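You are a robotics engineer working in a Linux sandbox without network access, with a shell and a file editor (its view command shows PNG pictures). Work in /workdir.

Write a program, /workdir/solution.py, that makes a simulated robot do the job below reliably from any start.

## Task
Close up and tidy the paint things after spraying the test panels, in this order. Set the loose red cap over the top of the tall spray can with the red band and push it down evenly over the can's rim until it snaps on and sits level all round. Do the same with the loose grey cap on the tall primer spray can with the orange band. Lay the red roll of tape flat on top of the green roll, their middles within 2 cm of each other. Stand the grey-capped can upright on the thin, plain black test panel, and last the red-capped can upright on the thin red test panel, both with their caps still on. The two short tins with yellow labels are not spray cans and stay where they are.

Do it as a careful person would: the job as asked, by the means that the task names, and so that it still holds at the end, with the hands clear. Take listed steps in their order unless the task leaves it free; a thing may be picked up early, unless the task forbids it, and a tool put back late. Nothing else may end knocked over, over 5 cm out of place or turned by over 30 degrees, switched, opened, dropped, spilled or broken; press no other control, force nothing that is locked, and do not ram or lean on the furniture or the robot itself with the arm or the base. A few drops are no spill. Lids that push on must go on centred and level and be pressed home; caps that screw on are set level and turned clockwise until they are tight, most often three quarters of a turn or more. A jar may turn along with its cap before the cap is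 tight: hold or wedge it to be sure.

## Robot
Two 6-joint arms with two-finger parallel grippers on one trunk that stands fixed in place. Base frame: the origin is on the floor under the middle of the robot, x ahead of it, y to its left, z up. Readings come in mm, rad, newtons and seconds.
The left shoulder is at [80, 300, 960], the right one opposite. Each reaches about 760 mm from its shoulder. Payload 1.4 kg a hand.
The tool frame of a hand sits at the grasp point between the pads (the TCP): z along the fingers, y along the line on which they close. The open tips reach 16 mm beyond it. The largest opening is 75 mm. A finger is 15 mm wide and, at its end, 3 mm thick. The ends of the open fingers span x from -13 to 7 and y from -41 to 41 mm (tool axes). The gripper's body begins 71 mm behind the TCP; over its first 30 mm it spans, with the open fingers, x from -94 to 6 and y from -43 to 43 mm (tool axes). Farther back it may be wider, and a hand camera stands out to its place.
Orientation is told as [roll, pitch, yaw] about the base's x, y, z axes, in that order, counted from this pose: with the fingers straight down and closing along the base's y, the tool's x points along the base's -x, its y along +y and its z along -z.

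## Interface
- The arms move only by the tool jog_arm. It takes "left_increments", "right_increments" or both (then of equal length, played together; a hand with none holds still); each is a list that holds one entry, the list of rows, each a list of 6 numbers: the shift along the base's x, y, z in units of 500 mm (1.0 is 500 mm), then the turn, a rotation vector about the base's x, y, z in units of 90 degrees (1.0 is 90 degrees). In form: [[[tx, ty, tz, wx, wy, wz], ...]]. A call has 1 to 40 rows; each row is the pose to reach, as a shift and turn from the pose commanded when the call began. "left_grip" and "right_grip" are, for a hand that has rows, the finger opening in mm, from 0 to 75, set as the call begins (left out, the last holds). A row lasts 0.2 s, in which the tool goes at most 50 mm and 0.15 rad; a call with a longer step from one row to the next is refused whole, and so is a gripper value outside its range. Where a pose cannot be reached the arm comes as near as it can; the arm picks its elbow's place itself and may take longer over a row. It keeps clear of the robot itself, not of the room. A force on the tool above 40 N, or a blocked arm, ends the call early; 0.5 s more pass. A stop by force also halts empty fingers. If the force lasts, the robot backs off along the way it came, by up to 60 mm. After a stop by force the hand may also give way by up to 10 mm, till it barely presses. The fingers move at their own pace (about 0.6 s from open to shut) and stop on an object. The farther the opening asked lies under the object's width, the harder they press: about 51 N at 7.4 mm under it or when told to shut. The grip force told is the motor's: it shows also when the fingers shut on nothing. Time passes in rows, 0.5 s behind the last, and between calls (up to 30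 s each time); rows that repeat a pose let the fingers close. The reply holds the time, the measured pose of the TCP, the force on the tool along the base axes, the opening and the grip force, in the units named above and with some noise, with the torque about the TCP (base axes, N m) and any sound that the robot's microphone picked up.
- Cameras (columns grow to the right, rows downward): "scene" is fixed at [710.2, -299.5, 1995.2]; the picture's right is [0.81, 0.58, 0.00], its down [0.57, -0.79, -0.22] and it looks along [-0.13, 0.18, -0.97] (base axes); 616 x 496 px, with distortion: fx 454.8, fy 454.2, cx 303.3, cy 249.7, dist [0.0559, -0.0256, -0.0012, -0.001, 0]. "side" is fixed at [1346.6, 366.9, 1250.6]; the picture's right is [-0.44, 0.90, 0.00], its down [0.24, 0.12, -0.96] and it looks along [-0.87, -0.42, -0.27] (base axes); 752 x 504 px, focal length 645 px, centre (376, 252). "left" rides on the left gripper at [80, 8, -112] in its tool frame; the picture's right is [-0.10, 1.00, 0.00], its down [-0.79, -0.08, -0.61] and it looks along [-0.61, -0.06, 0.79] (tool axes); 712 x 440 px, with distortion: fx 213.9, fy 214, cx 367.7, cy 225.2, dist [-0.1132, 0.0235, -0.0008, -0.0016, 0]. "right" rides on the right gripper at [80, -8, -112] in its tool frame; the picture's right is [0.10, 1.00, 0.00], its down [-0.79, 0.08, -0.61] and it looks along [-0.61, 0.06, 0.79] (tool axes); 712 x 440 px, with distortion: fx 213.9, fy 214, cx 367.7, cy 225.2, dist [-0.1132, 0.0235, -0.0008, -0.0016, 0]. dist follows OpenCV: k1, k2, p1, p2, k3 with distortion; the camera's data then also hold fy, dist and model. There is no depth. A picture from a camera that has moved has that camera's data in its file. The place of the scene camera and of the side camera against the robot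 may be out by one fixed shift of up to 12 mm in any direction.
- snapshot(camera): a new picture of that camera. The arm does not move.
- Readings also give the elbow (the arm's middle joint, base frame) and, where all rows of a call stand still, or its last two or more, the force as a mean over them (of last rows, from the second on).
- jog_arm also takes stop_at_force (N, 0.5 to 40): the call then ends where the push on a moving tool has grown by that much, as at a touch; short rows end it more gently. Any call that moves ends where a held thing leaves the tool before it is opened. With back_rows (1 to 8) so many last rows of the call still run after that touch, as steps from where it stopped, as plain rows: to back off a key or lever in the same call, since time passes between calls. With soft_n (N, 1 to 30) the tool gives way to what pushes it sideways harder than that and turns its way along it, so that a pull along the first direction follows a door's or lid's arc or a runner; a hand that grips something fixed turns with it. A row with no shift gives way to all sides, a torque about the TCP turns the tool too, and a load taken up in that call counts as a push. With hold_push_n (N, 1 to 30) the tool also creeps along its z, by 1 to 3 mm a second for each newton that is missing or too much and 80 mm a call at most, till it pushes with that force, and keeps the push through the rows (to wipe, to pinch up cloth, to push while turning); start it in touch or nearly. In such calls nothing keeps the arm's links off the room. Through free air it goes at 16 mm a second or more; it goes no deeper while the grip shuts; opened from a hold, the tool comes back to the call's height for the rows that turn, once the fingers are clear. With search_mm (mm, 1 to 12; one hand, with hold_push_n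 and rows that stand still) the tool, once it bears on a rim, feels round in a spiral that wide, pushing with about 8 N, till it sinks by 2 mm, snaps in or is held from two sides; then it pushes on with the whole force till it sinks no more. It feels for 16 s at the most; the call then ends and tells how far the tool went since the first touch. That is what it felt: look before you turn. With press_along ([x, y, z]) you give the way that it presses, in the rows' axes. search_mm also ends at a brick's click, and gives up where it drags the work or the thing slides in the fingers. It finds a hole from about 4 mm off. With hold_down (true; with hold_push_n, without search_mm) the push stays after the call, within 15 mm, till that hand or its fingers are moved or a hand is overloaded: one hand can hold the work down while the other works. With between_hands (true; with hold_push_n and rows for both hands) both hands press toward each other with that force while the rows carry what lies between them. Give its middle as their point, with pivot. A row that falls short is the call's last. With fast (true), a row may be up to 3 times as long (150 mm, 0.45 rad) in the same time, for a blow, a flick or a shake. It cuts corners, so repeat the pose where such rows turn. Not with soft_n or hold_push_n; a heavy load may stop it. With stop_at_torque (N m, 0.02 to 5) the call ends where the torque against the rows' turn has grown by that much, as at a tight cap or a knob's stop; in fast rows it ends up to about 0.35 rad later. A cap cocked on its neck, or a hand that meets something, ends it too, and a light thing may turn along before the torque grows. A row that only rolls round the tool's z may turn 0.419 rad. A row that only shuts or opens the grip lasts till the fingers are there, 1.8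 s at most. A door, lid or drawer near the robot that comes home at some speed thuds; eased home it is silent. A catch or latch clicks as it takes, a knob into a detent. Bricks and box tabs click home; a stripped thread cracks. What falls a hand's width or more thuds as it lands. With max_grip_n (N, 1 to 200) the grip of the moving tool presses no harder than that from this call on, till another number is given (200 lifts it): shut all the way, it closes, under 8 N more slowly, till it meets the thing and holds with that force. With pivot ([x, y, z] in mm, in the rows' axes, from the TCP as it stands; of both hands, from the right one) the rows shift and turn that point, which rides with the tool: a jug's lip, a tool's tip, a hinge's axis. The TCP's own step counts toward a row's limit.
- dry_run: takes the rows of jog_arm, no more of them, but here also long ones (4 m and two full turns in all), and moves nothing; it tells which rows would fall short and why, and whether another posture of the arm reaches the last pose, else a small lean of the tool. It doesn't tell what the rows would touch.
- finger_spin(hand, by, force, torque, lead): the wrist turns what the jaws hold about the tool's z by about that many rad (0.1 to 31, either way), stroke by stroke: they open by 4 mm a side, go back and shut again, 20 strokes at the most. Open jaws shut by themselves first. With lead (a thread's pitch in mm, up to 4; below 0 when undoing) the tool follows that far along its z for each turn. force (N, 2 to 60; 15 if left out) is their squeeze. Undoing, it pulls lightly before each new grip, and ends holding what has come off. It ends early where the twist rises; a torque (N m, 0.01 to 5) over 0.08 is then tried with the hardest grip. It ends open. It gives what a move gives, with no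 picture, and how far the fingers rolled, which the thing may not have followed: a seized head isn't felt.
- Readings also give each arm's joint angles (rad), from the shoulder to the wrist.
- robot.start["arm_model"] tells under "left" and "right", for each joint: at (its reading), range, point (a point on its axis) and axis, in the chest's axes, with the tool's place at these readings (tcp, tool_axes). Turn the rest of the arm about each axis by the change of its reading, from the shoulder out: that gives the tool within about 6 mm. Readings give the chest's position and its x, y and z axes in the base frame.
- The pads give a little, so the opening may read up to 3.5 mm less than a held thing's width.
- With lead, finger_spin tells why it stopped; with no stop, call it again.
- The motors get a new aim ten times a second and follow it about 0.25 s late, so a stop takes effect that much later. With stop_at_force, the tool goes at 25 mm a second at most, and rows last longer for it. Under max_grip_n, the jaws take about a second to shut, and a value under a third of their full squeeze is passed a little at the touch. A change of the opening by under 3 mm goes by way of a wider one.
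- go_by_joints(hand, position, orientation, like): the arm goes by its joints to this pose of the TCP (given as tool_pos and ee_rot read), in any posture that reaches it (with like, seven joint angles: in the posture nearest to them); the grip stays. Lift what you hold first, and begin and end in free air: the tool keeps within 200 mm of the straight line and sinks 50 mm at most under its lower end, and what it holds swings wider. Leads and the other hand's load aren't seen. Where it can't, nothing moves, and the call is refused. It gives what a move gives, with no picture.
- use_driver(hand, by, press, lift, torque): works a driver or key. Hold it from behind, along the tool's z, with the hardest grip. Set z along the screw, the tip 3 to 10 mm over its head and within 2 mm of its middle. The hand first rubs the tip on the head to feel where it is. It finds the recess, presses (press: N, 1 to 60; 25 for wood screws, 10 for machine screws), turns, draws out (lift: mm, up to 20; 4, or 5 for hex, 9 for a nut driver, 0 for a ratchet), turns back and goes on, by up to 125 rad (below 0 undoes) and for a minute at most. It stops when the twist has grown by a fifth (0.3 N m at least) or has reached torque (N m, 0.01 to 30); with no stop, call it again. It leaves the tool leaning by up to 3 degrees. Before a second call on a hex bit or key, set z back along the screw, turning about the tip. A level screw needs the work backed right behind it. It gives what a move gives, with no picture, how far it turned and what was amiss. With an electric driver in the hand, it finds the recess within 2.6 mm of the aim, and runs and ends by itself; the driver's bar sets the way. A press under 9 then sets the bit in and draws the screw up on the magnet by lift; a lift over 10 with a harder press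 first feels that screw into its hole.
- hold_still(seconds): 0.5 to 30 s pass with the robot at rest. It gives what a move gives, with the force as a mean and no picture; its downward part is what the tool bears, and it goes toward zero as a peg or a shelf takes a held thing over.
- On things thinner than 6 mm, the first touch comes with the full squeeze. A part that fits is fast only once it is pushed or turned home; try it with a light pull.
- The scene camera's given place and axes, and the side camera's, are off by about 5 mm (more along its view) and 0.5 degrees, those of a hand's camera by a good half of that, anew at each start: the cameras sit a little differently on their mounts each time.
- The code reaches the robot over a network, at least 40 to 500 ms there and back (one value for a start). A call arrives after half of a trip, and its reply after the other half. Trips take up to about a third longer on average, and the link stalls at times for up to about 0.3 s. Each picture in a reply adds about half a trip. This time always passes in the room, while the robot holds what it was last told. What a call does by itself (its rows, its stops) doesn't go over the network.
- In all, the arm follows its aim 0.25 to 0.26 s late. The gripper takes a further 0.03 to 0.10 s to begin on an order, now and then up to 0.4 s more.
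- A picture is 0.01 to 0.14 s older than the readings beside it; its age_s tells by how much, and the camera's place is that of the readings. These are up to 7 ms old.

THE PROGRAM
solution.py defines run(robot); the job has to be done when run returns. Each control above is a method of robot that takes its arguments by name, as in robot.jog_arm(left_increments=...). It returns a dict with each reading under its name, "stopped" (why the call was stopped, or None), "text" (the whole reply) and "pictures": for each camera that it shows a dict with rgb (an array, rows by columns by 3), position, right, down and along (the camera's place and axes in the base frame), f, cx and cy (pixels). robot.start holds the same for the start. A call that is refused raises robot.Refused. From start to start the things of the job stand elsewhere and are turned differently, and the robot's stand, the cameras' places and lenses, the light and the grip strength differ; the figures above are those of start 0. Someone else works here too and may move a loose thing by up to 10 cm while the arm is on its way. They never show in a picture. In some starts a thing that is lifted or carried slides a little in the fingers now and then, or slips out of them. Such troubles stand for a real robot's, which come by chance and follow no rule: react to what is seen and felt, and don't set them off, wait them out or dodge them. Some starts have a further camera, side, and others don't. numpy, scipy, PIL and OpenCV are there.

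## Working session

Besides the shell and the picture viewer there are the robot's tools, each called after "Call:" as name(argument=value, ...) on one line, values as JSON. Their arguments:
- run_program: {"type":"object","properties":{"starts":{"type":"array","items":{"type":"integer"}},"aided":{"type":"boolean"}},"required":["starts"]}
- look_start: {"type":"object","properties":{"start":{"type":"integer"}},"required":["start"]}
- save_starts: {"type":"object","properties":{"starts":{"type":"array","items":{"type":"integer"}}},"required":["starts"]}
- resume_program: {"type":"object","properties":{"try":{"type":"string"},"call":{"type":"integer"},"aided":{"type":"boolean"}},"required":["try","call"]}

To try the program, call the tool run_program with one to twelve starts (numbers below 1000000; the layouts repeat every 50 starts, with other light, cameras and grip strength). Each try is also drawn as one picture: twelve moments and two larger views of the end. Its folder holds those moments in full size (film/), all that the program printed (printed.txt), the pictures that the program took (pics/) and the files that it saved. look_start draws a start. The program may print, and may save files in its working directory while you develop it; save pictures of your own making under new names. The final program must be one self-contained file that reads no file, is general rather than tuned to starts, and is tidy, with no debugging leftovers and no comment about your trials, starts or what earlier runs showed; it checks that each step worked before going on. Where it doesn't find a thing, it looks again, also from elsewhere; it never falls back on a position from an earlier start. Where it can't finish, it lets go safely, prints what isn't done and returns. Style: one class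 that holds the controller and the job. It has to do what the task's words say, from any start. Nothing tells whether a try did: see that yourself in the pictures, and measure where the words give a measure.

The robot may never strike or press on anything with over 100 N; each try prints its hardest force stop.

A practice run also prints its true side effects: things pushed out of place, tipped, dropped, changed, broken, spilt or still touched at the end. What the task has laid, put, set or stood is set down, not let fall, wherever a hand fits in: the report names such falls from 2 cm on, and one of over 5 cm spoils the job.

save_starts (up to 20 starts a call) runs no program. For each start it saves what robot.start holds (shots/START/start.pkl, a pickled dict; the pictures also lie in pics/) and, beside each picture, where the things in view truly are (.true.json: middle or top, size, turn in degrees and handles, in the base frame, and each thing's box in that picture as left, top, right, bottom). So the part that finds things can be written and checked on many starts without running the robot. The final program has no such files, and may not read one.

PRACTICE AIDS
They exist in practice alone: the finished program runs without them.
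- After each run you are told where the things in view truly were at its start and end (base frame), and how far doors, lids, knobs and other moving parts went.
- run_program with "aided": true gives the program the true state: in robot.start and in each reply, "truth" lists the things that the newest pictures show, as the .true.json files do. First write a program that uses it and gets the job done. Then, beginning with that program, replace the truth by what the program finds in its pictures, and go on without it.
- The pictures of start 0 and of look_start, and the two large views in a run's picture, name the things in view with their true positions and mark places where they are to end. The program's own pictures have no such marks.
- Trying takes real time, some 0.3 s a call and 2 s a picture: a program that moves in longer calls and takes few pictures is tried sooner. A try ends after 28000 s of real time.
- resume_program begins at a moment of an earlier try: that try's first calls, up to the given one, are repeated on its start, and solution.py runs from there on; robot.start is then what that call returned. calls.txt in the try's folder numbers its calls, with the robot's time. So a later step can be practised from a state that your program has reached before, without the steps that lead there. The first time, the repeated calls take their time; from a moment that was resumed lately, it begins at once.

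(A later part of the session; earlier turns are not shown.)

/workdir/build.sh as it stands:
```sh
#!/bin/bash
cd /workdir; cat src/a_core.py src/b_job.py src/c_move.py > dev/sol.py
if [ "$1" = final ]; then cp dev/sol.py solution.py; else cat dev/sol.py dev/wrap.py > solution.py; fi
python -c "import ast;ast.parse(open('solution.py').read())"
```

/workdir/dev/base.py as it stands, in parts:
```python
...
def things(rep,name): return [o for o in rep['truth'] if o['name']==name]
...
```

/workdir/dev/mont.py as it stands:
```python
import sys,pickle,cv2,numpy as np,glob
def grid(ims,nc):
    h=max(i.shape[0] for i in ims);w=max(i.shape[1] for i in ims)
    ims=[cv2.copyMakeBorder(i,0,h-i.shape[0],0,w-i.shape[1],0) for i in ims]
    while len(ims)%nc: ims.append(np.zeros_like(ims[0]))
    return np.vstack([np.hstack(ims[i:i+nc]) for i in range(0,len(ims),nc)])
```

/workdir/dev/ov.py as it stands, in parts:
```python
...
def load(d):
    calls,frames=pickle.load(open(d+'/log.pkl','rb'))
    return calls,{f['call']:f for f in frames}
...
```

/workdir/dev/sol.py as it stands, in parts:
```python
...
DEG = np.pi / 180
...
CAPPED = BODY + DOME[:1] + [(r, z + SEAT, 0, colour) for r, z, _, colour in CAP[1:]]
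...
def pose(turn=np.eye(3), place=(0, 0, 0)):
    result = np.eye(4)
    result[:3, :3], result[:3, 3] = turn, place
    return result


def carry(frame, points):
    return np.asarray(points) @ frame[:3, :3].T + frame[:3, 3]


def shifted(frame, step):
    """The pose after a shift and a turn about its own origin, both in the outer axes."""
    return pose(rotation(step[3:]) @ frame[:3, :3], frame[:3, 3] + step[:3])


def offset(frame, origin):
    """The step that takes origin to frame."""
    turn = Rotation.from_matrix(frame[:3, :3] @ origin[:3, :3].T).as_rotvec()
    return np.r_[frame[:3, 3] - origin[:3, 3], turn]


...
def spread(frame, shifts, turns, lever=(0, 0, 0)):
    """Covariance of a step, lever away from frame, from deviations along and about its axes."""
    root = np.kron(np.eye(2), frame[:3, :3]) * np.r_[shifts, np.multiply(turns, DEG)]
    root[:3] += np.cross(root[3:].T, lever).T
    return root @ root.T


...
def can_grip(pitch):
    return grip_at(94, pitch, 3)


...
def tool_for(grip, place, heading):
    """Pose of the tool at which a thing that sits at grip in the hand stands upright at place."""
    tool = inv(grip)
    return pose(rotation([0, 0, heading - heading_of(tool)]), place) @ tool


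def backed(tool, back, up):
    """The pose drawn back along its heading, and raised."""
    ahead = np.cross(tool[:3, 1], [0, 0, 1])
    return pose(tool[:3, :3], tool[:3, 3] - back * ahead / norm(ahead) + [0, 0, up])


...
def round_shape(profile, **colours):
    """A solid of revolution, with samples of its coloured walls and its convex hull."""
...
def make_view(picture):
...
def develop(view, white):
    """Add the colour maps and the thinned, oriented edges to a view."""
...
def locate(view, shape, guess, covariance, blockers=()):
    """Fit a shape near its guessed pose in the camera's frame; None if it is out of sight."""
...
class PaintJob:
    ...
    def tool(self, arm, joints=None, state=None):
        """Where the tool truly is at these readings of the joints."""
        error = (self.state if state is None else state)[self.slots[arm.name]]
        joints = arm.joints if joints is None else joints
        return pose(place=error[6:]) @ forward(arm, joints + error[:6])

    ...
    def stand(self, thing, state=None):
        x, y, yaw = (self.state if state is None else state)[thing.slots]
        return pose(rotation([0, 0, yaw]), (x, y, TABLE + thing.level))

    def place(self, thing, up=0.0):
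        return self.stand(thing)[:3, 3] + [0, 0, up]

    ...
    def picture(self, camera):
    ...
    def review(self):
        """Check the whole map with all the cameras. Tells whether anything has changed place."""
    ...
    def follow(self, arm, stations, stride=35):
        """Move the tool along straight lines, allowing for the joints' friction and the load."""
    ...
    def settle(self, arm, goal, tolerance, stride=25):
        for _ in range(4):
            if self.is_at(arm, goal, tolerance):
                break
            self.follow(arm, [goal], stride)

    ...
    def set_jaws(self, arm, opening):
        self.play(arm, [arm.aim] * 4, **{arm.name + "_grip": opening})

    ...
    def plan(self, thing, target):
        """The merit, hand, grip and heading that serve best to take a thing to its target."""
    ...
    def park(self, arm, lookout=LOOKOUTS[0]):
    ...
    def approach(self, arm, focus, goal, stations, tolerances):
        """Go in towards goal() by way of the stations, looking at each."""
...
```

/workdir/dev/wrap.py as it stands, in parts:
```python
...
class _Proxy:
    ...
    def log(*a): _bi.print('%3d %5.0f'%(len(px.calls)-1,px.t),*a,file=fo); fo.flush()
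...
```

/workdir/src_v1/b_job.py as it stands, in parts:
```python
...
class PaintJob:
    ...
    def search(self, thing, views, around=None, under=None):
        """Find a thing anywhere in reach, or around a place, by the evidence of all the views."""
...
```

```bash
cd /workdir && OMP_NUM_THREADS=1 python dev/ov.py runs/022_start29 a 106 113 136 124 --c 2 2>&1 | tail -3; cat dev/ov.py | head -40
```

```text
"""overlay: python dev/ov.py RUNDIR out call call ... [--crop x0,y0,x1,y1] [--z 2]"""
import sys,pickle,cv2,numpy as np
sys.path.insert(0,'/workdir/dev')
import sol as S
from mont import grid
def shape_of(name,h):
    k=name.split()[-1]
    if k=='cap': return S.round_shape(S.CAP,own='red')
    if k=='tin': return S.round_shape(S.TIN)
    if k=='tape': return S.round_shape(S.TAPE,own='red')
    if k=='panel': return S.panel_shape('red')
    return S.round_shape(S.BODY+S.DOME,band='red') if h<185 else S.round_shape(S.CAPPED,band='red',own='red')
def load(d):
    calls,frames=pickle.load(open(d+'/log.pkl','rb'))
    return calls,{f['call']:f for f in frames}
def pic(calls,n):
    p=dict(list(calls[n][2]['pictures'].values())[0]); p['rgb']=cv2.imdecode(p['rgb'],1); return p
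def draw(calls,frames,n,z=2,crop=None,flip=True,marks=True,gain=1.0):
    p=pic(calls,n); v=S.make_view(p); im=cv2.resize(p['rgb'][...,::-1],None,fx=z,fy=z,interpolation=cv2.INTER_CUBIC)
    im=(255*(im/255.)**(1/gain)).astype(np.uint8)
    for name,h,fr,good in frames.get(n,{'fits':[]})['fits'] if marks else []:
        m=S.render(v,shape_of(name,h),fr,[],4)
        if m is not None:
            for x,y in m.pixels: cv2.circle(im,(int((x+.5)*z),int((y+.5)*z)),1,(0,255,0) if good else (255,0,255),-1)
    if crop: im=im[int(crop[1]*z):int(crop[3]*z),int(crop[0]*z):int(crop[2]*z)]
    if flip and list(calls[n][2]['pictures'])[0]!='scene': im=im[::-1,::-1]
    im=np.ascontiguousarray(im); cv2.putText(im,str(n),(5,20),0,0.7,(0,255,255),2)
    return im
if __name__=='__main__':
    import argparse
    a=argparse.ArgumentParser(); a.add_argument('d'); a.add_argument('out'); a.add_argument('n',type=int,nargs='+'); a.add_argument('--crop'); a.add_argument('--z',type=float,default=1); a.add_argument('--c',type=int,default=2); a.add_argument('--raw',action='store_true'); a.add_argument('--g',type=float,default=1)
    a=a.parse_args(); calls,frames=load(a.d); crop=[int(x) for x in a.crop.split(',')] if a.crop else None
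    ims=[draw(calls,frames,n,a.z,crop,marks=not a.raw,gain=a.g) for n in a.n]
    H=max(i.shape[0] for i in ims);W=max(i.shape[1] for i in ims)
    ims=[cv2.copyMakeBorder(i,0,H-i.shape[0],0,W-i.shape[1],0) for i in ims]
    while len(ims)%a.c: ims.append(0*ims[0])
    cv2.imwrite('/workdir/view/'+a.out+'.png',np.vstack([np.hstack(ims[i:i+a.c]) for i in range(0,len(ims),a.c)]))
```

View /workdir/view/a.png

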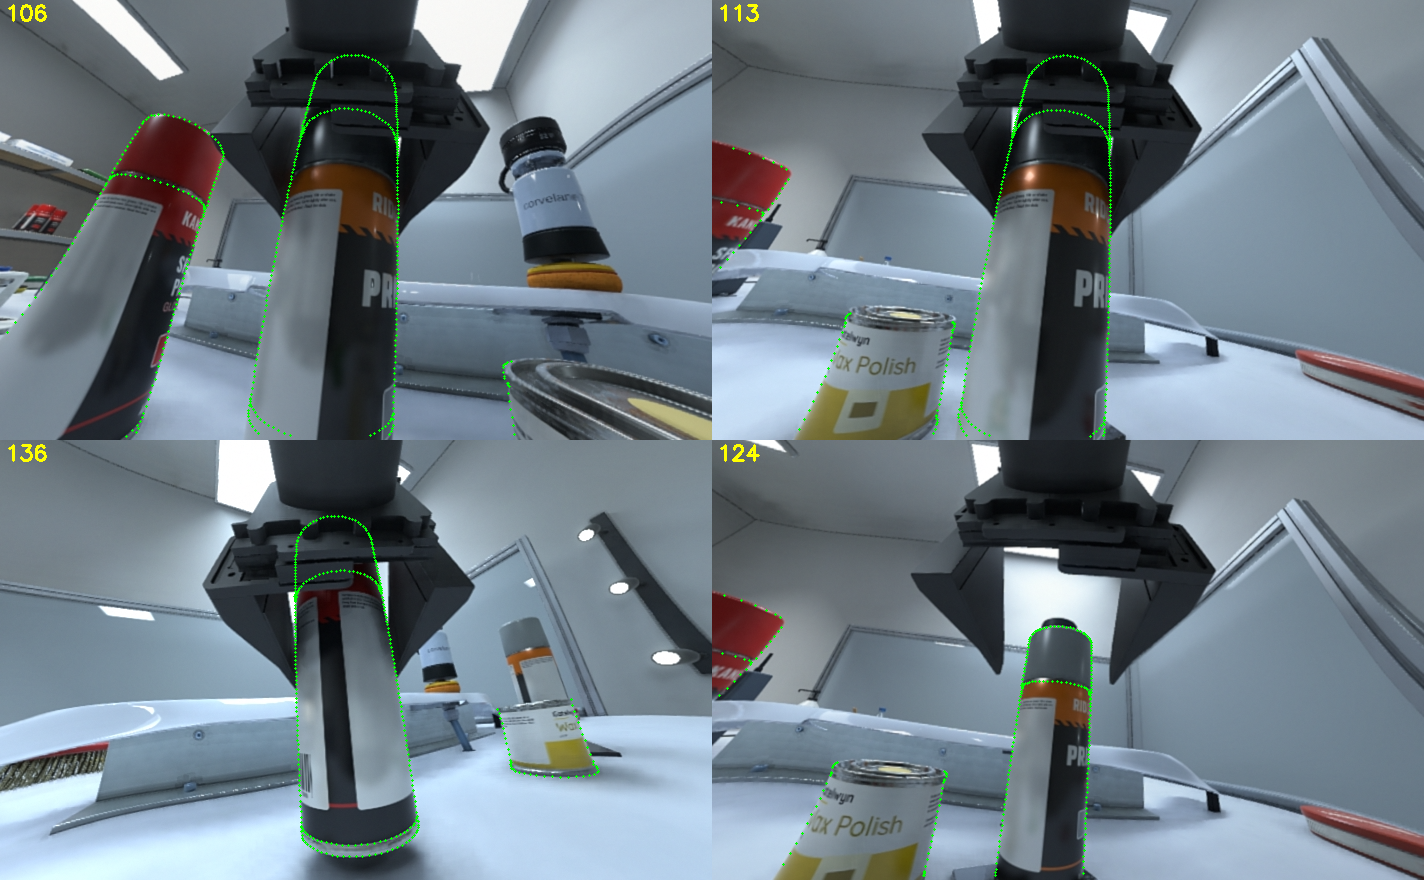

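```bash
cd /workdir && cat > dev/h_slide.py <<'E'

def _HOOK(j,px,log):
    for c in('red','grey'):
        del j.things[c+' cap']; t=j.things[c+' can']; t.shape,t.seat=t.capped,t.capped.height
    def run():
        out=[]
        for arm in j.arms.values(): j.park(arm)
        j.review()
        for name in('grey can','red can'):
            t=j.things[name]; merit,arm,grip,heading=j.plan(t,j.place(j.things[t.goal],5))
            goal=lambda:tool_for(grip,j.place(t),heading)
            j.approach(arm,t,goal,t.style.grasp,(4,2)); j.settle(arm,goal(),2,15)
            for s in(0,9,17,25,33,43,58,78):
                j.settle(arm,backed(goal(),0,s),2.5,15); j.set_jaws(arm,0)
                v=j.picture(arm.name)
                out.append(dict(call=len(px.calls)-1,name=name,s=s,grip=inv(j.tool(arm))@j.stand(t),mount=arm.mount,hand=v.hand,white=j.whites[arm.name]))
                j.set_jaws(arm,75)
            j.follow(arm,[backed(j.tool(arm),90,10)]); j.park(arm)
        _pk.dump(out,open('slides.pkl','wb'))
    j.run=run
E
cat dev/sol.py dev/wrap.py dev/h_slide.py > solution.py; for s in 21 26 32; do grep "PLAN red tape" runs/022_start$s/log.txt; done
```

```text
 71   171 PLAN red tape 28.4 right pitch 65 heading -11 cpu 0.8
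 63   151 PLAN red tape 23.0 right pitch 65 heading 23 cpu 1.7
 70   166 PLAN red tape 21.5 right pitch 50 heading 21 cpu 2.3
```

Call:
resume_program(try="022_start21", call=71, aided=true)

```text
start 21: the program ran to its end; ended at 350 s after 90 calls; force stops 0; side effects: none; picture: runs/023_start21/film.png
truly, at the start (base frame, mm): spray can middle [583.0, 155.0, 939.0], turned -39.0 degrees; spray can middle [593.0, 10.0, 939.0], turned 29.0 degrees; insulating tape middle [456.0, -377.0, 859.0], turned -114.0 degrees; insulating tape middle [483.0, -151.0, 859.0], turned 43.0 degrees; paint test panel middle [638.0, -334.0, 852.0], turned 121.0 degrees; paint test panel middle [524.0, 438.0, 852.0], turned -113.0 degrees; small wax polish tin middle [620.0, 250.0, 886.0], turned -90.0 degrees; lid middle [620.0, 250.0, 948.0], turned -90.0 degrees; small wax polish tin middle [620.0, -170.0, 886.0], turned -90.0 degrees; lid middle [620.0, -170.0, 948.0], turned -90.0 degrees; calibration tile middle [720.0, 440.0, 854.0], turned -88.0 degrees; read button middle [735.0, 542.0, 919.0], slid to -0.0 (shut 0.0, open 3.0); gloss meter middle [735.0, 570.0, 883.0], turned -90.0 degrees; orange polishing pad middle [826.0, -296.0, 969.0], turned -90.0 degrees; yellow backing plate middle [826.0, -296.0, 985.0], turned to 0.0 degrees (shut 0.0, open 360.0)
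truly, at the end (base frame, mm): spray can middle [583.0, 157.0, 939.0], turned -39.0 degrees; spray can middle [591.0, 10.0, 939.0], turned 29.0 degrees; insulating tape middle [456.0, -377.0, 859.0], turned -114.0 degrees; insulating tape middle [483.0, -151.0, 859.0], turned 43.0 degrees; paint test panel middle [638.0, -334.0, 852.0], turned 121.0 degrees; paint test panel middle [524.0, 438.0, 852.0], turned -113.0 degrees; lid middle [583.0, 157.0, 1023.0], turned -69.0 degrees; small wax polish tin middle [620.0, 250.0, 886.0], turned -90.0 degrees; lid middle [591.0, 10.0, 1023.0], turned -73.0 degrees; small wax polish tin middle [620.0, -170.0, 886.0], turned -90.0 degrees
truly, parts that move: read button slides from 0 (shut) to 3 (open) mm: -0 at the start, -0 to -0 on the way, -0 at the end; yellow backing plate turns from 0 (shut) to 360 (open) degrees: 0 at the start, 0 to 0 on the way, 0 at the end; clear button slides from 0 (shut) to 3 (open) mm: -0 at the start, -0 to -0 on the way, -0 at the end; emergency stop slides from 0 (shut) to 6 (open) mm: 0 at the start, 0 to 0 on the way, 0 at the end
```

Call:
resume_program(try="022_start26", call=63, aided=true)

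```text
start 26: the program ran to its end; ended at 318 s after 89 calls; force stops 0; side effects: none; picture: runs/024_start26/film.png
truly, at the start (base frame, mm): spray can middle [577.0, 156.0, 939.0], turned -62.0 degrees; spray can middle [537.0, 0.0, 939.0], turned 96.0 degrees; insulating tape middle [601.0, -314.0, 859.0], turned 67.0 degrees; insulating tape middle [431.0, -188.0, 859.0], turned -16.0 degrees; paint test panel middle [573.0, -416.0, 852.0], turned 11.0 degrees; paint test panel middle [468.0, 381.0, 852.0], turned -144.0 degrees; small wax polish tin middle [570.0, 250.0, 886.0], turned -90.0 degrees; lid middle [570.0, 250.0, 948.0], turned -90.0 degrees; small wax polish tin middle [570.0, -170.0, 886.0], turned -90.0 degrees; lid middle [570.0, -170.0, 948.0], turned -90.0 degrees; calibration tile middle [670.0, 440.0, 854.0], turned -88.0 degrees; read button middle [685.0, 542.0, 919.0], slid to -0.0 (shut 0.0, open 3.0); orange polishing pad middle [776.0, -296.0, 969.0], turned -90.0 degrees; yellow backing plate middle [776.0, -296.0, 985.0], turned to 0.0 degrees (shut 0.0, open 360.0); gloss meter middle [685.0, 570.0, 883.0], turned -90.0 degrees; rotary polisher middle [779.0, -289.0, 1076.0], turned -121.0 degrees
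truly, at the end (base frame, mm): spray can middle [573.0, 154.0, 939.0], turned -65.0 degrees; spray can middle [536.0, 0.0, 939.0], turned 96.0 degrees; insulating tape middle [601.0, -314.0, 859.0], turned 67.0 degrees; insulating tape middle [431.0, -188.0, 859.0], turned -16.0 degrees; paint test panel middle [573.0, -416.0, 852.0], turned 11.0 degrees; paint test panel middle [468.0, 381.0, 852.0], turned -144.0 degrees; lid middle [573.0, 154.0, 1023.0], turned -71.0 degrees; small wax polish tin middle [570.0, 250.0, 886.0], turned -90.0 degrees; small wax polish tin middle [570.0, -170.0, 886.0], turned -90.0 degrees; lid middle [536.0, 0.0, 1023.0], turned -72.0 degrees; rotary polisher middle [779.0, -289.0, 1076.0], turned -121.0 degrees; calibration tile middle [670.0, 440.0, 854.0], turned -88.0 degrees; battery pack middle [774.0, -295.0, 1172.0], turned -121.0 degrees; yellow backing plate middle [776.0, -296.0, 985.0], turned to 0.0 degrees (shut 0.0, open 360.0); orange polishing pad middle [776.0, -296.0, 969.0], turned -90.0 degrees
truly, parts that move: read button slides from 0 (shut) to 3 (open) mm: -0 at the start, -0 to -0 on the way, -0 at the end; yellow backing plate turns from 0 (shut) to 360 (open) degrees: 0 at the start, 0 to 0 on the way, 0 at the end
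```

```bash
cd /workdir && ./build.sh && python - <<'E'
import pickle
for d in('023_start21','024_start26'):
    o=pickle.load(open(f'runs/{d}/slides.pkl','rb')); print([(x['call'],x['s']) for x in o])
o=pickle.load(open('runs/023_start21/slides.pkl','rb'))
import os; os.system('OMP_NUM_THREADS=1 python dev/ov.py runs/023_start21 a '+' '.join(str(x['call']) for x in o)+' --c 8 --crop 270,0,470,440 --raw')
E
```

```text
[(16, 0), (21, 9), (25, 17), (29, 25), (33, 33), (37, 43), (41, 58), (45, 78), (58, 0), (63, 9), (67, 17), (71, 25), (75, 33), (79, 43), (83, 58), (87, 78)]
[(16, 0), (21, 9), (25, 17), (29, 25), (33, 33), (37, 43), (41, 58), (45, 78), (58, 0), (62, 9), (66, 17), (70, 25), (74, 33), (78, 43), (82, 58), (86, 78)]
```

View /workdir/view/a.png

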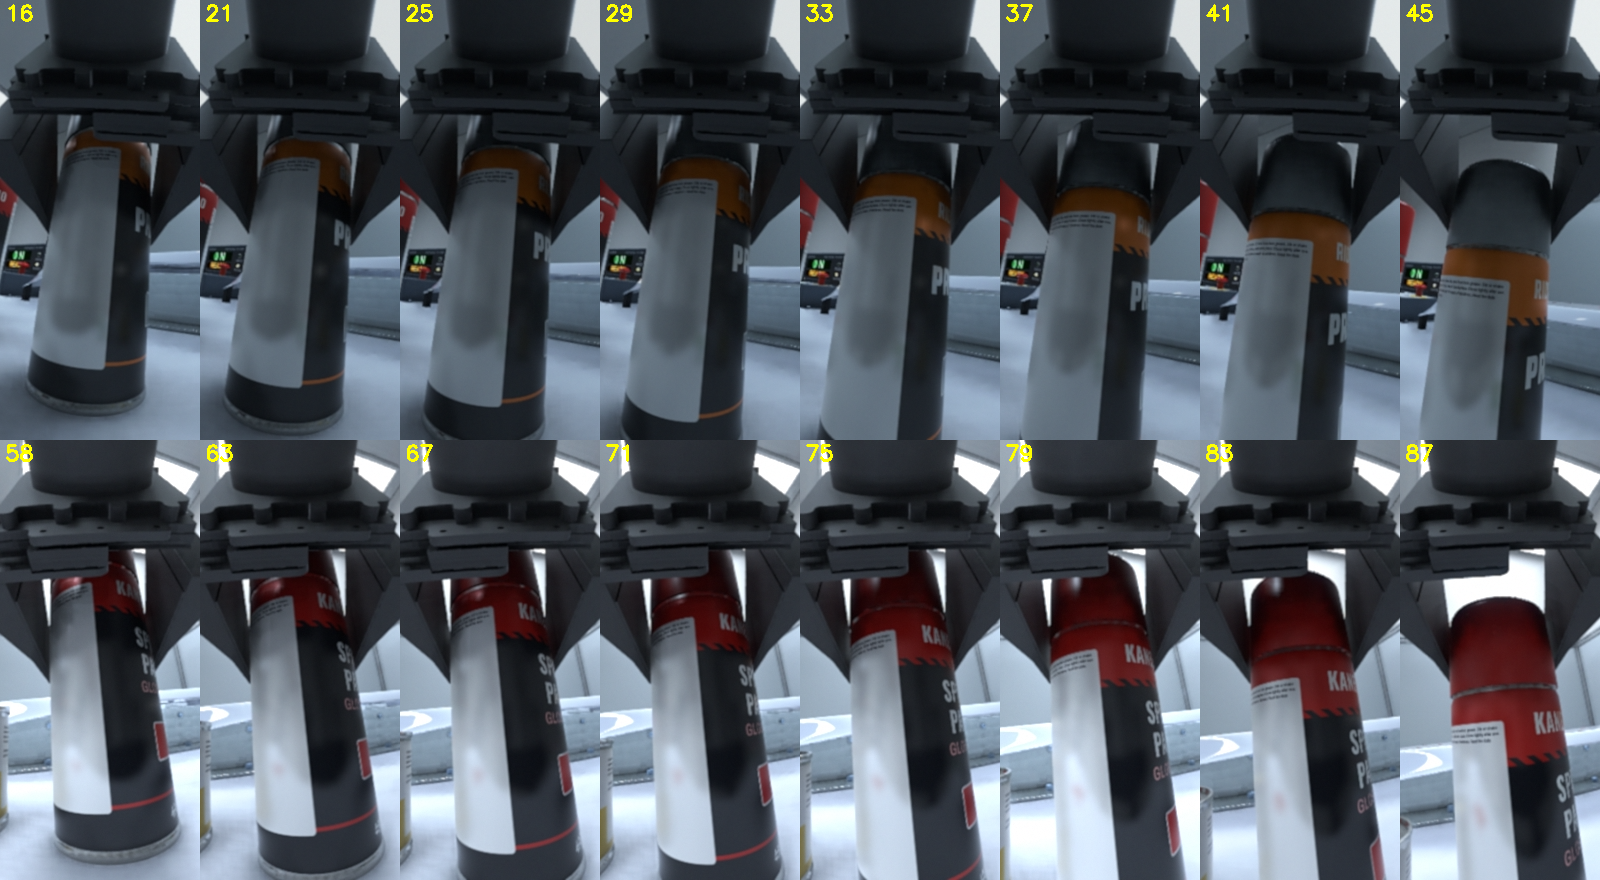

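```bash
cd /workdir && cat dev/held.py && cat dev/t11.py | head -50
```

```text
"""collect held views from logs -> dev/held.pkl"""
import sys,pickle,glob,re,numpy as np
sys.path.insert(0,'dev')
import sol as S, ov
def collect(d):
    calls,frames=ov.load(d)
    held={}
    for l in open(d+'/log.txt'):
        m=re.match(r'\s*(\d+)\s+\d+\s+HELD (\w+ \w+) e',l)
        if m: held[int(m[1])]=(m[2],l)
    class R: start=calls[0][2]
    r=R(); j=S.PaintJob(r); out=[]; grasp=0
    for n,(name,k,rep) in enumerate(calls):
        if n==0: continue
        if name!='snapshot':
            j.readings.update(rep)
            for a in j.arms.values(): j.read_joints(a)
            if k.get('left_grip')==0 or k.get('right_grip')==0: grasp=n
            continue
        c=k['camera']
        if c=='scene' or not (n in held or j.arms[c].mount is None): continue
        r.snapshot=lambda camera:{'pictures':{camera:ov.pic(calls,n)}}
        v=j.picture(c)
        if n in held:
            f=frames[n]['fits']
            out.append(dict(d=d,n=n,grasp=grasp,name=held[n][0],line=held[n][1],pic=rep['pictures'][c],white=j.whites[c],hand=v.hand,mount=j.arms[c].mount,frame=f[0][2],h=f[0][1],others=[x for x in f[1:] if 'panel' not in x[0]]))
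    return out
if __name__=='__main__':
    out=[]
    for d in sys.argv[1:]:
        try: out+=collect(d)
        except Exception as e: print(d,repr(e))
    pickle.dump(out,open('dev/held.pkl','wb')); print(len(out))
from t10 import *
rng=np.random.default_rng(0)
def check(v,h,guess,bl):
    a=fit(v,h,guess,2.5,0.1,bl); best=a
    out=[a]
    for s in (5,12):
        w=fit(v,h,guess,s,s,bl); out.append(w)
        if w and w.edges>max(0.5,(a.edges if a else 0)+0.08,best.edges if best else 0): best=w
    return best,out
errs=[]
for key,g in itertools.groupby(H,lambda h:(h['d'],h['grasp'])):
    g=list(g)
    if not g[0]['name'].endswith(kind): continue
    anchor=g[0]['frame']; tool=inv(g[0]['mount'])
    def turned(fr,t,dx=0,dz=0):
        return tool@pose(rotation([0,t*DEG,0]),(dx,0,dz))@inv(tool)@fr
    if key==('runs/015_start11',46): anchor=turned(anchor,5)
    s=''; cur=anchor; P=''
    for h in g[1:7]:
        v=view(h); bl=v.hand+[(f,shape(n,hh).hull) for n,hh,f,_ in h['others']]
        b,out=check(v,h,cur,bl)
        s+=' | %.2f'%out[0].edges+''.join(' %+.2f%s'%(f.edges-out[0].edges,diff(h,f.frame,cur)) for f in out[1:] if f and f.edges-out[0].edges>0.05)
        cur=out[0].frame
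        if len(sys.argv)>2:
            p=rng.normal(size=3)*[8,6,4]
            b,_=check(v,h,turned(cur,*p),bl); e=diff(h,b.frame,cur); errs.append(np.r_[p,e,b.edges])
    print(key[0][5:],key[1],g[0]['name'],s,flush=True)
if errs:
    errs=np.array(errs); bad=(abs(errs[:,3:5]).max(1)>2.5)|(abs(errs[:,5])>3); print(len(errs),bad.sum()); print(errs[bad])
```

```bash
cd /workdir && cp dev/held.pkl dev/held_old.pkl && OMP_NUM_THREADS=1 python dev/held.py runs/021_start{3,7,12,13,14,15,16,17,18,19,20} runs/022_start{21,22,23,24,25,26,27,29,30,31,32} && cat > dev/t13.py <<'E'
import sys,pickle,time; sys.path.insert(0,'dev')
from sol import *
import ov
np.set_printoptions(precision=2,suppress=True,linewidth=220)
SH={c+' can':round_shape(CAPPED,band=b,own=c) for c,b in(('red','red'),('grey','orange'))}
D=[]
for d in('runs/023_start21','runs/024_start26'):
    calls,_=ov.load(d)
    for x in pickle.load(open(d+'/slides.pkl','rb')):
        g=x['grip']; g=shifted(g,offset(can_grip(18*DEG),g)*[0,1,0,1,0,1]*0)
        h=-carry(inv(g),[0,0,0])[2]*-1
        true=inv(x['mount'])@x['grip']
        D.append(dict(d=d,n=x['call'],name=x['name'],pic=list(calls[x['call']][2]['pictures'].values())[0],white=x['white'],hand=x['hand'],mount=x['mount'],s=h-94))
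for h in pickle.load(open('dev/held.pkl','rb')):
    if h['name'].endswith('can'):
        h['s']=carry(inv(h['mount']@h['frame']),[0,0,0])[2]-94
        if '022_start29' in h['d'] and h['n']<120: h['s']=45
        D.append(h)
def view(h):
    p=dict(h['pic']); p['rgb']=cv2.imdecode(p['rgb'],1); v=make_view(p); develop(v,h['white']); return v
def prof(h):
    v=view(h); tool=inv(h['mount']); out=[]
    for s in range(0,91,10):
        guess=tool@can_grip(18*DEG)@pose(place=(0,0,-s))
        doubt=spread(tool,(2.5,0.7,2.5),(0.4,1,0.4),guess[:3,3]-tool[:3,3])
        f=locate(v,SH[h['name']],guess,doubt,h['hand'])
        out.append((carry(inv(h['mount']@f.frame),[0,0,0])[2]-94,f.edges,f.colour))
    return np.array(out)
if __name__=='__main__':
    from multiprocessing import Pool
    t0=time.time(); P=Pool(2).map(prof,D); print(time.time()-t0,len(D))
    pickle.dump([(h['d'],h['n'],h['name'],h['s'],p) for h,p in zip(D,P)],open('dev/prof.pkl','wb'))
E
OMP_NUM_THREADS=1 python dev/t13.py && python - <<'E'
import pickle,numpy as np
np.set_printoptions(precision=2,suppress=True,linewidth=220)
P=pickle.load(open('/workdir/dev/prof.pkl','rb'))
for d,n,name,s,p in P:
    sc=p[:,1]+0.25*p[:,2]; b=sc.argmax()
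    if s>6 or abs(p[b,0]-s)>6: print(d[5:],n,name[:4],'s %2.0f got %2.0f'%(s,p[b,0]),'BAD' if abs(p[b,0]-s)>6 else '   ',(p[:,1]*100).round().astype(int),(p[:,2]*10).round().astype(int))
print(len(P))
E
```

```text
457
141.5875072479248 204
023_start21 21 grey s 10 got  8     [57 69 60 52 50 46 45 41 39 35] [5 5 7 4 2 2 2 3 3 3]
023_start21 25 grey s 17 got 16     [49 54 63 58 54 50 49 43 43 40] [5 7 9 3 3 2 2 3 3 3]
023_start21 29 grey s 24 got 22     [47 61 66 63 59 52 51 50 40 44] [5 6 9 9 3 3 1 2 3 3]
023_start21 33 grey s 35 got 35     [41 50 63 62 60 60 61 46 45 45] [5 2 6 9 9 3 3 2 3 3]
023_start21 37 grey s 42 got 42     [44 45 55 63 62 60 54 43 36 43] [5 5 1 7 7 7 2 3 2 3]
023_start21 41 grey s 57 got 57     [40 47 54 47 48 64 63 48 45 34] [5 2 1 0 0 6 6 2 2 3]
023_start21 45 grey s 76 got 76     [37 44 69 69 50 53 48 66 66 46] [5 2 1 1 2 0 2 6 6 2]
023_start21 63 red  s 12 got 10     [60 70 70 54 54 54 52 45 42 40] [5 8 8 6 6 2 2 1 2 0]
023_start21 67 red  s 18 got 18     [50 57 62 55 54 52 54 45 41 43] [5 6 9 5 7 2 3 2 2 0]
023_start21 71 red  s 23 got 23     [49 55 61 60 57 58 45 45 38 38] [5 5 9 9 7 7 4 4 2 2]
023_start21 75 red  s 32 got 30     [46 56 60 62 56 63 62 48 46 39] [5 6 8 9 9 7 7 4 2 1]
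023_start21 79 red  s 43 got 40     [43 56 59 54 65 60 61 59 39 47] [5 6 9 9 9 9 6 8 4 2]
023_start21 83 red  s 57 got 58     [43 47 56 51 51 52 60 48 46 38] [5 5 8 8 9 9 9 7 8 4]
023_start21 87 red  s 78 got 77     [35 47 68 55 48 49 45 69 69 41] [ 5  2  5  8  7  9  8 10 10  8]
024_start26 21 grey s 10 got  8     [59 70 56 51 49 49 47 43 39 36] [5 5 8 2 1 2 2 3 4 4]
024_start26 25 grey s 17 got 15     [53 60 67 53 58 53 53 45 47 46] [5 7 9 9 2 2 2 3 3 4]
024_start26 29 grey s 24 got 23     [53 54 68 64 60 63 51 51 48 49] [5 5 9 9 2 2 2 2 3 4]
024_start26 33 grey s 33 got 33     [42 54 70 69 67 66 55 46 53 51] [5 2 7 8 8 2 2 2 4 3]
024_start26 37 grey s 42 got 42     [42 46 54 69 68 67 62 45 40 49] [5 3 1 7 7 7 1 3 2 4]
024_start26 41 grey s 59 got 58     [41 46 54 55 53 70 70 56 48 40] [5 2 1 1 0 6 6 6 1 3]
024_start26 45 grey s 78 got 77     [32 33 62 63 45 48 45 64 63 35] [5 2 1 1 3 0 1 7 7 5]
024_start26 66 red  s 16 got 15     [55 62 70 59 58 54 56 51 42 44] [5 5 8 8 8 3 3 2 2 0]
024_start26 70 red  s 26 got 23     [55 62 70 65 62 63 59 53 50 43] [5 5 9 9 8 9 4 4 2 2]
024_start26 74 red  s 33 got 30     [50 56 58 65 62 60 59 48 48 40] [5 5 8 9 8 9 8 4 2 2]
024_start26 78 red  s 44 got 40     [50 54 62 68 68 62 57 56 42 48] [5 5 8 9 9 8 9 9 4 2]
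024_start26 82 red  s 55 got 55     [49 50 57 53 53 65 64 45 45 41] [5 5 8 8 9 9 9 9 9 6]
024_start26 86 red  s 79 got 78     [45 56 70 69 51 52 47 68 68 41] [ 5  2  6  6  9  9  8 10 10  9]
021_start3 140 red  s  8 got  9     [60 74 73 58 55 57 51 46 46 42] [5 5 5 7 6 2 1 2 0 0]
021_start3 142 red  s  8 got  9     [61 74 73 60 56 59 54 47 47 43] [5 5 5 7 6 2 1 2 0 0]
021_start3 144 red  s  8 got  9     [62 74 73 57 55 57 53 45 44 41] [5 5 5 6 6 2 1 2 0 0]
022_start22 137 red  s 152 got -4 BAD [ 6 -4 -1  0 -1  0 10 10  8  6] [5 5 1 0 0 0 0 0 0 0]
022_start29 106 grey s 45 got 35 BAD [24 33 25 44 45 36 37 31 19 36] [5 5 6 9 9 4 4 3 2 2]
022_start29 113 grey s 45 got 32 BAD [19 23 25 38 36 27 24 23 31 26] [5 5 9 9 9 4 5 1 2 2]
022_start29 115 grey s 45 got 31 BAD [17 23 24 37 36 28 24 27 29 27] [5 1 9 9 9 5 5 3 2 2]
022_start30 108 grey s  6 got  7     [73 77 64 58 56 61 60 49 46 43] [5 5 6 9 9 0 0 2 3 1]
022_start30 110 grey s  7 got  7     [72 75 61 57 55 60 58 48 46 42] [5 5 7 9 9 0 0 2 3 2]
022_start30 112 grey s  7 got  7     [75 78 63 57 55 61 59 52 46 43] [5 5 8 9 9 0 0 2 3 1]
022_start32 114 grey s  8 got  8     [60 74 74 55 55 53 58 48 40 40] [5 5 5 6 2 1 1 2 2 2]
022_start32 116 grey s  8 got  8     [61 76 75 59 58 55 60 50 43 42] [5 5 5 7 3 1 1 2 2 2]
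022_start32 118 grey s  8 got  8     [62 76 75 59 58 55 59 48 43 41] [5 5 5 7 3 1 1 2 2 2]
204
```

```bash
cd /workdir && python - <<'E'
import pickle,numpy as np,re,glob,collections
P=pickle.load(open('/workdir/dev/prof.pkl','rb'))
m=[]
for d,n,name,s,p in P:
    if s<12 and '022_start22'not in d:
        sc=p[:,1]+0.25*p[:,2]; near=abs(p[:,0]-s)<6; m.append(sc[near].max()-sc[~near].max())
print('margins',np.sort(m)[:12].round(2),np.median(m))
S=collections.defaultdict(list)
for f in glob.glob('runs/02[12]*/log.txt'):
    if re.search('022_start2[389]',f): continue
    for l in open(f):
        g=re.match(r"\s*\d+\s+\d+\s+(\w+ [\w' ]+?)\s+([slr]) (ok|--) e([-\d.]+) c([-\d.]+) s([\d.]+) h([\d.]+) err \[",l)
        if g and float(g[7])>0.45: S[g[1],'s' if g[2]=='s' else 'h'].append((float(g[4]),float(g[5])))
for k in sorted(S):
    a=np.array(S[k]); print(k,len(a),'edges',np.percentile(a[:,0],[0,1,5,50]).round(2),'colour',np.percentile(a[:,1],[0,1,5,50]).round(2))
E
```

```text
margins [0.05 0.05 0.06 0.06 0.07 0.07 0.08 0.08 0.09 0.09 0.09 0.09] 0.21699783003069295
('black panel', 'h') 259 edges [0.25 0.27 0.3  0.81] colour [0.17 0.27 0.47 0.71]
('black panel', 's') 243 edges [0.69 0.71 0.74 0.83] colour [0.02 0.02 0.45 0.98]
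('green tape', 'h') 157 edges [0.03 0.04 0.07 0.85] colour [0.3  0.3  0.31 0.87]
('green tape', 's') 96 edges [0.74 0.77 0.78 0.91] colour [0.36 0.36 0.53 0.82]
('grey can', 'h') 514 edges [-0.1  -0.09  0.47  0.61] colour [0.47 0.5  0.79 0.96]
('grey can', 's') 219 edges [0.5  0.54 0.61 0.73] colour [0.13 0.2  0.5  0.95]
('grey cap', 'h') 146 edges [0.04 0.04 0.34 0.65] colour [0.56 0.62 0.73 0.97]
('grey cap', 's') 78 edges [0.09 0.09 0.11 0.8 ] colour [0.47 0.49 0.52 0.98]
("grey cap's tin", 'h') 477 edges [-0.15 -0.1   0.2   0.61] colour [0.1  0.15 0.44 0.6 ]
("grey cap's tin", 's') 237 edges [0.32 0.37 0.49 0.64] colour [0.25 0.25 0.27 0.5 ]
('red can', 'h') 487 edges [0.34 0.45 0.53 0.66] colour [0.66 0.76 0.89 0.97]
('red can', 's') 203 edges [0.52 0.58 0.61 0.72] colour [0.5  0.5  0.5  0.98]
('red cap', 'h') 98 edges [0.38 0.41 0.44 0.73] colour [0.06 0.06 0.06 0.96]
('red cap', 's') 38 edges [0.76 0.76 0.76 0.89] colour [0.96 0.96 0.96 0.97]
("red cap's tin", 'h') 347 edges [0.13 0.2  0.46 0.62] colour [0.06 0.06 0.14 0.63]
("red cap's tin", 's') 240 edges [0.44 0.48 0.51 0.6 ] colour [0.18 0.18 0.18 0.33]
('red panel', 'h') 107 edges [0.   0.   0.01 0.84] colour [0.09 0.09 0.1  0.87]
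('red panel', 's') 237 edges [0.68 0.73 0.75 0.84] colour [0.02 0.02 0.03 0.98]
('red tape', 'h') 243 edges [0.25 0.26 0.49 0.84] colour [0.38 0.5  0.88 0.95]
('red tape', 's') 199 edges [0.73 0.74 0.76 0.88] colour [0.88 0.96 0.97 0.98]
```

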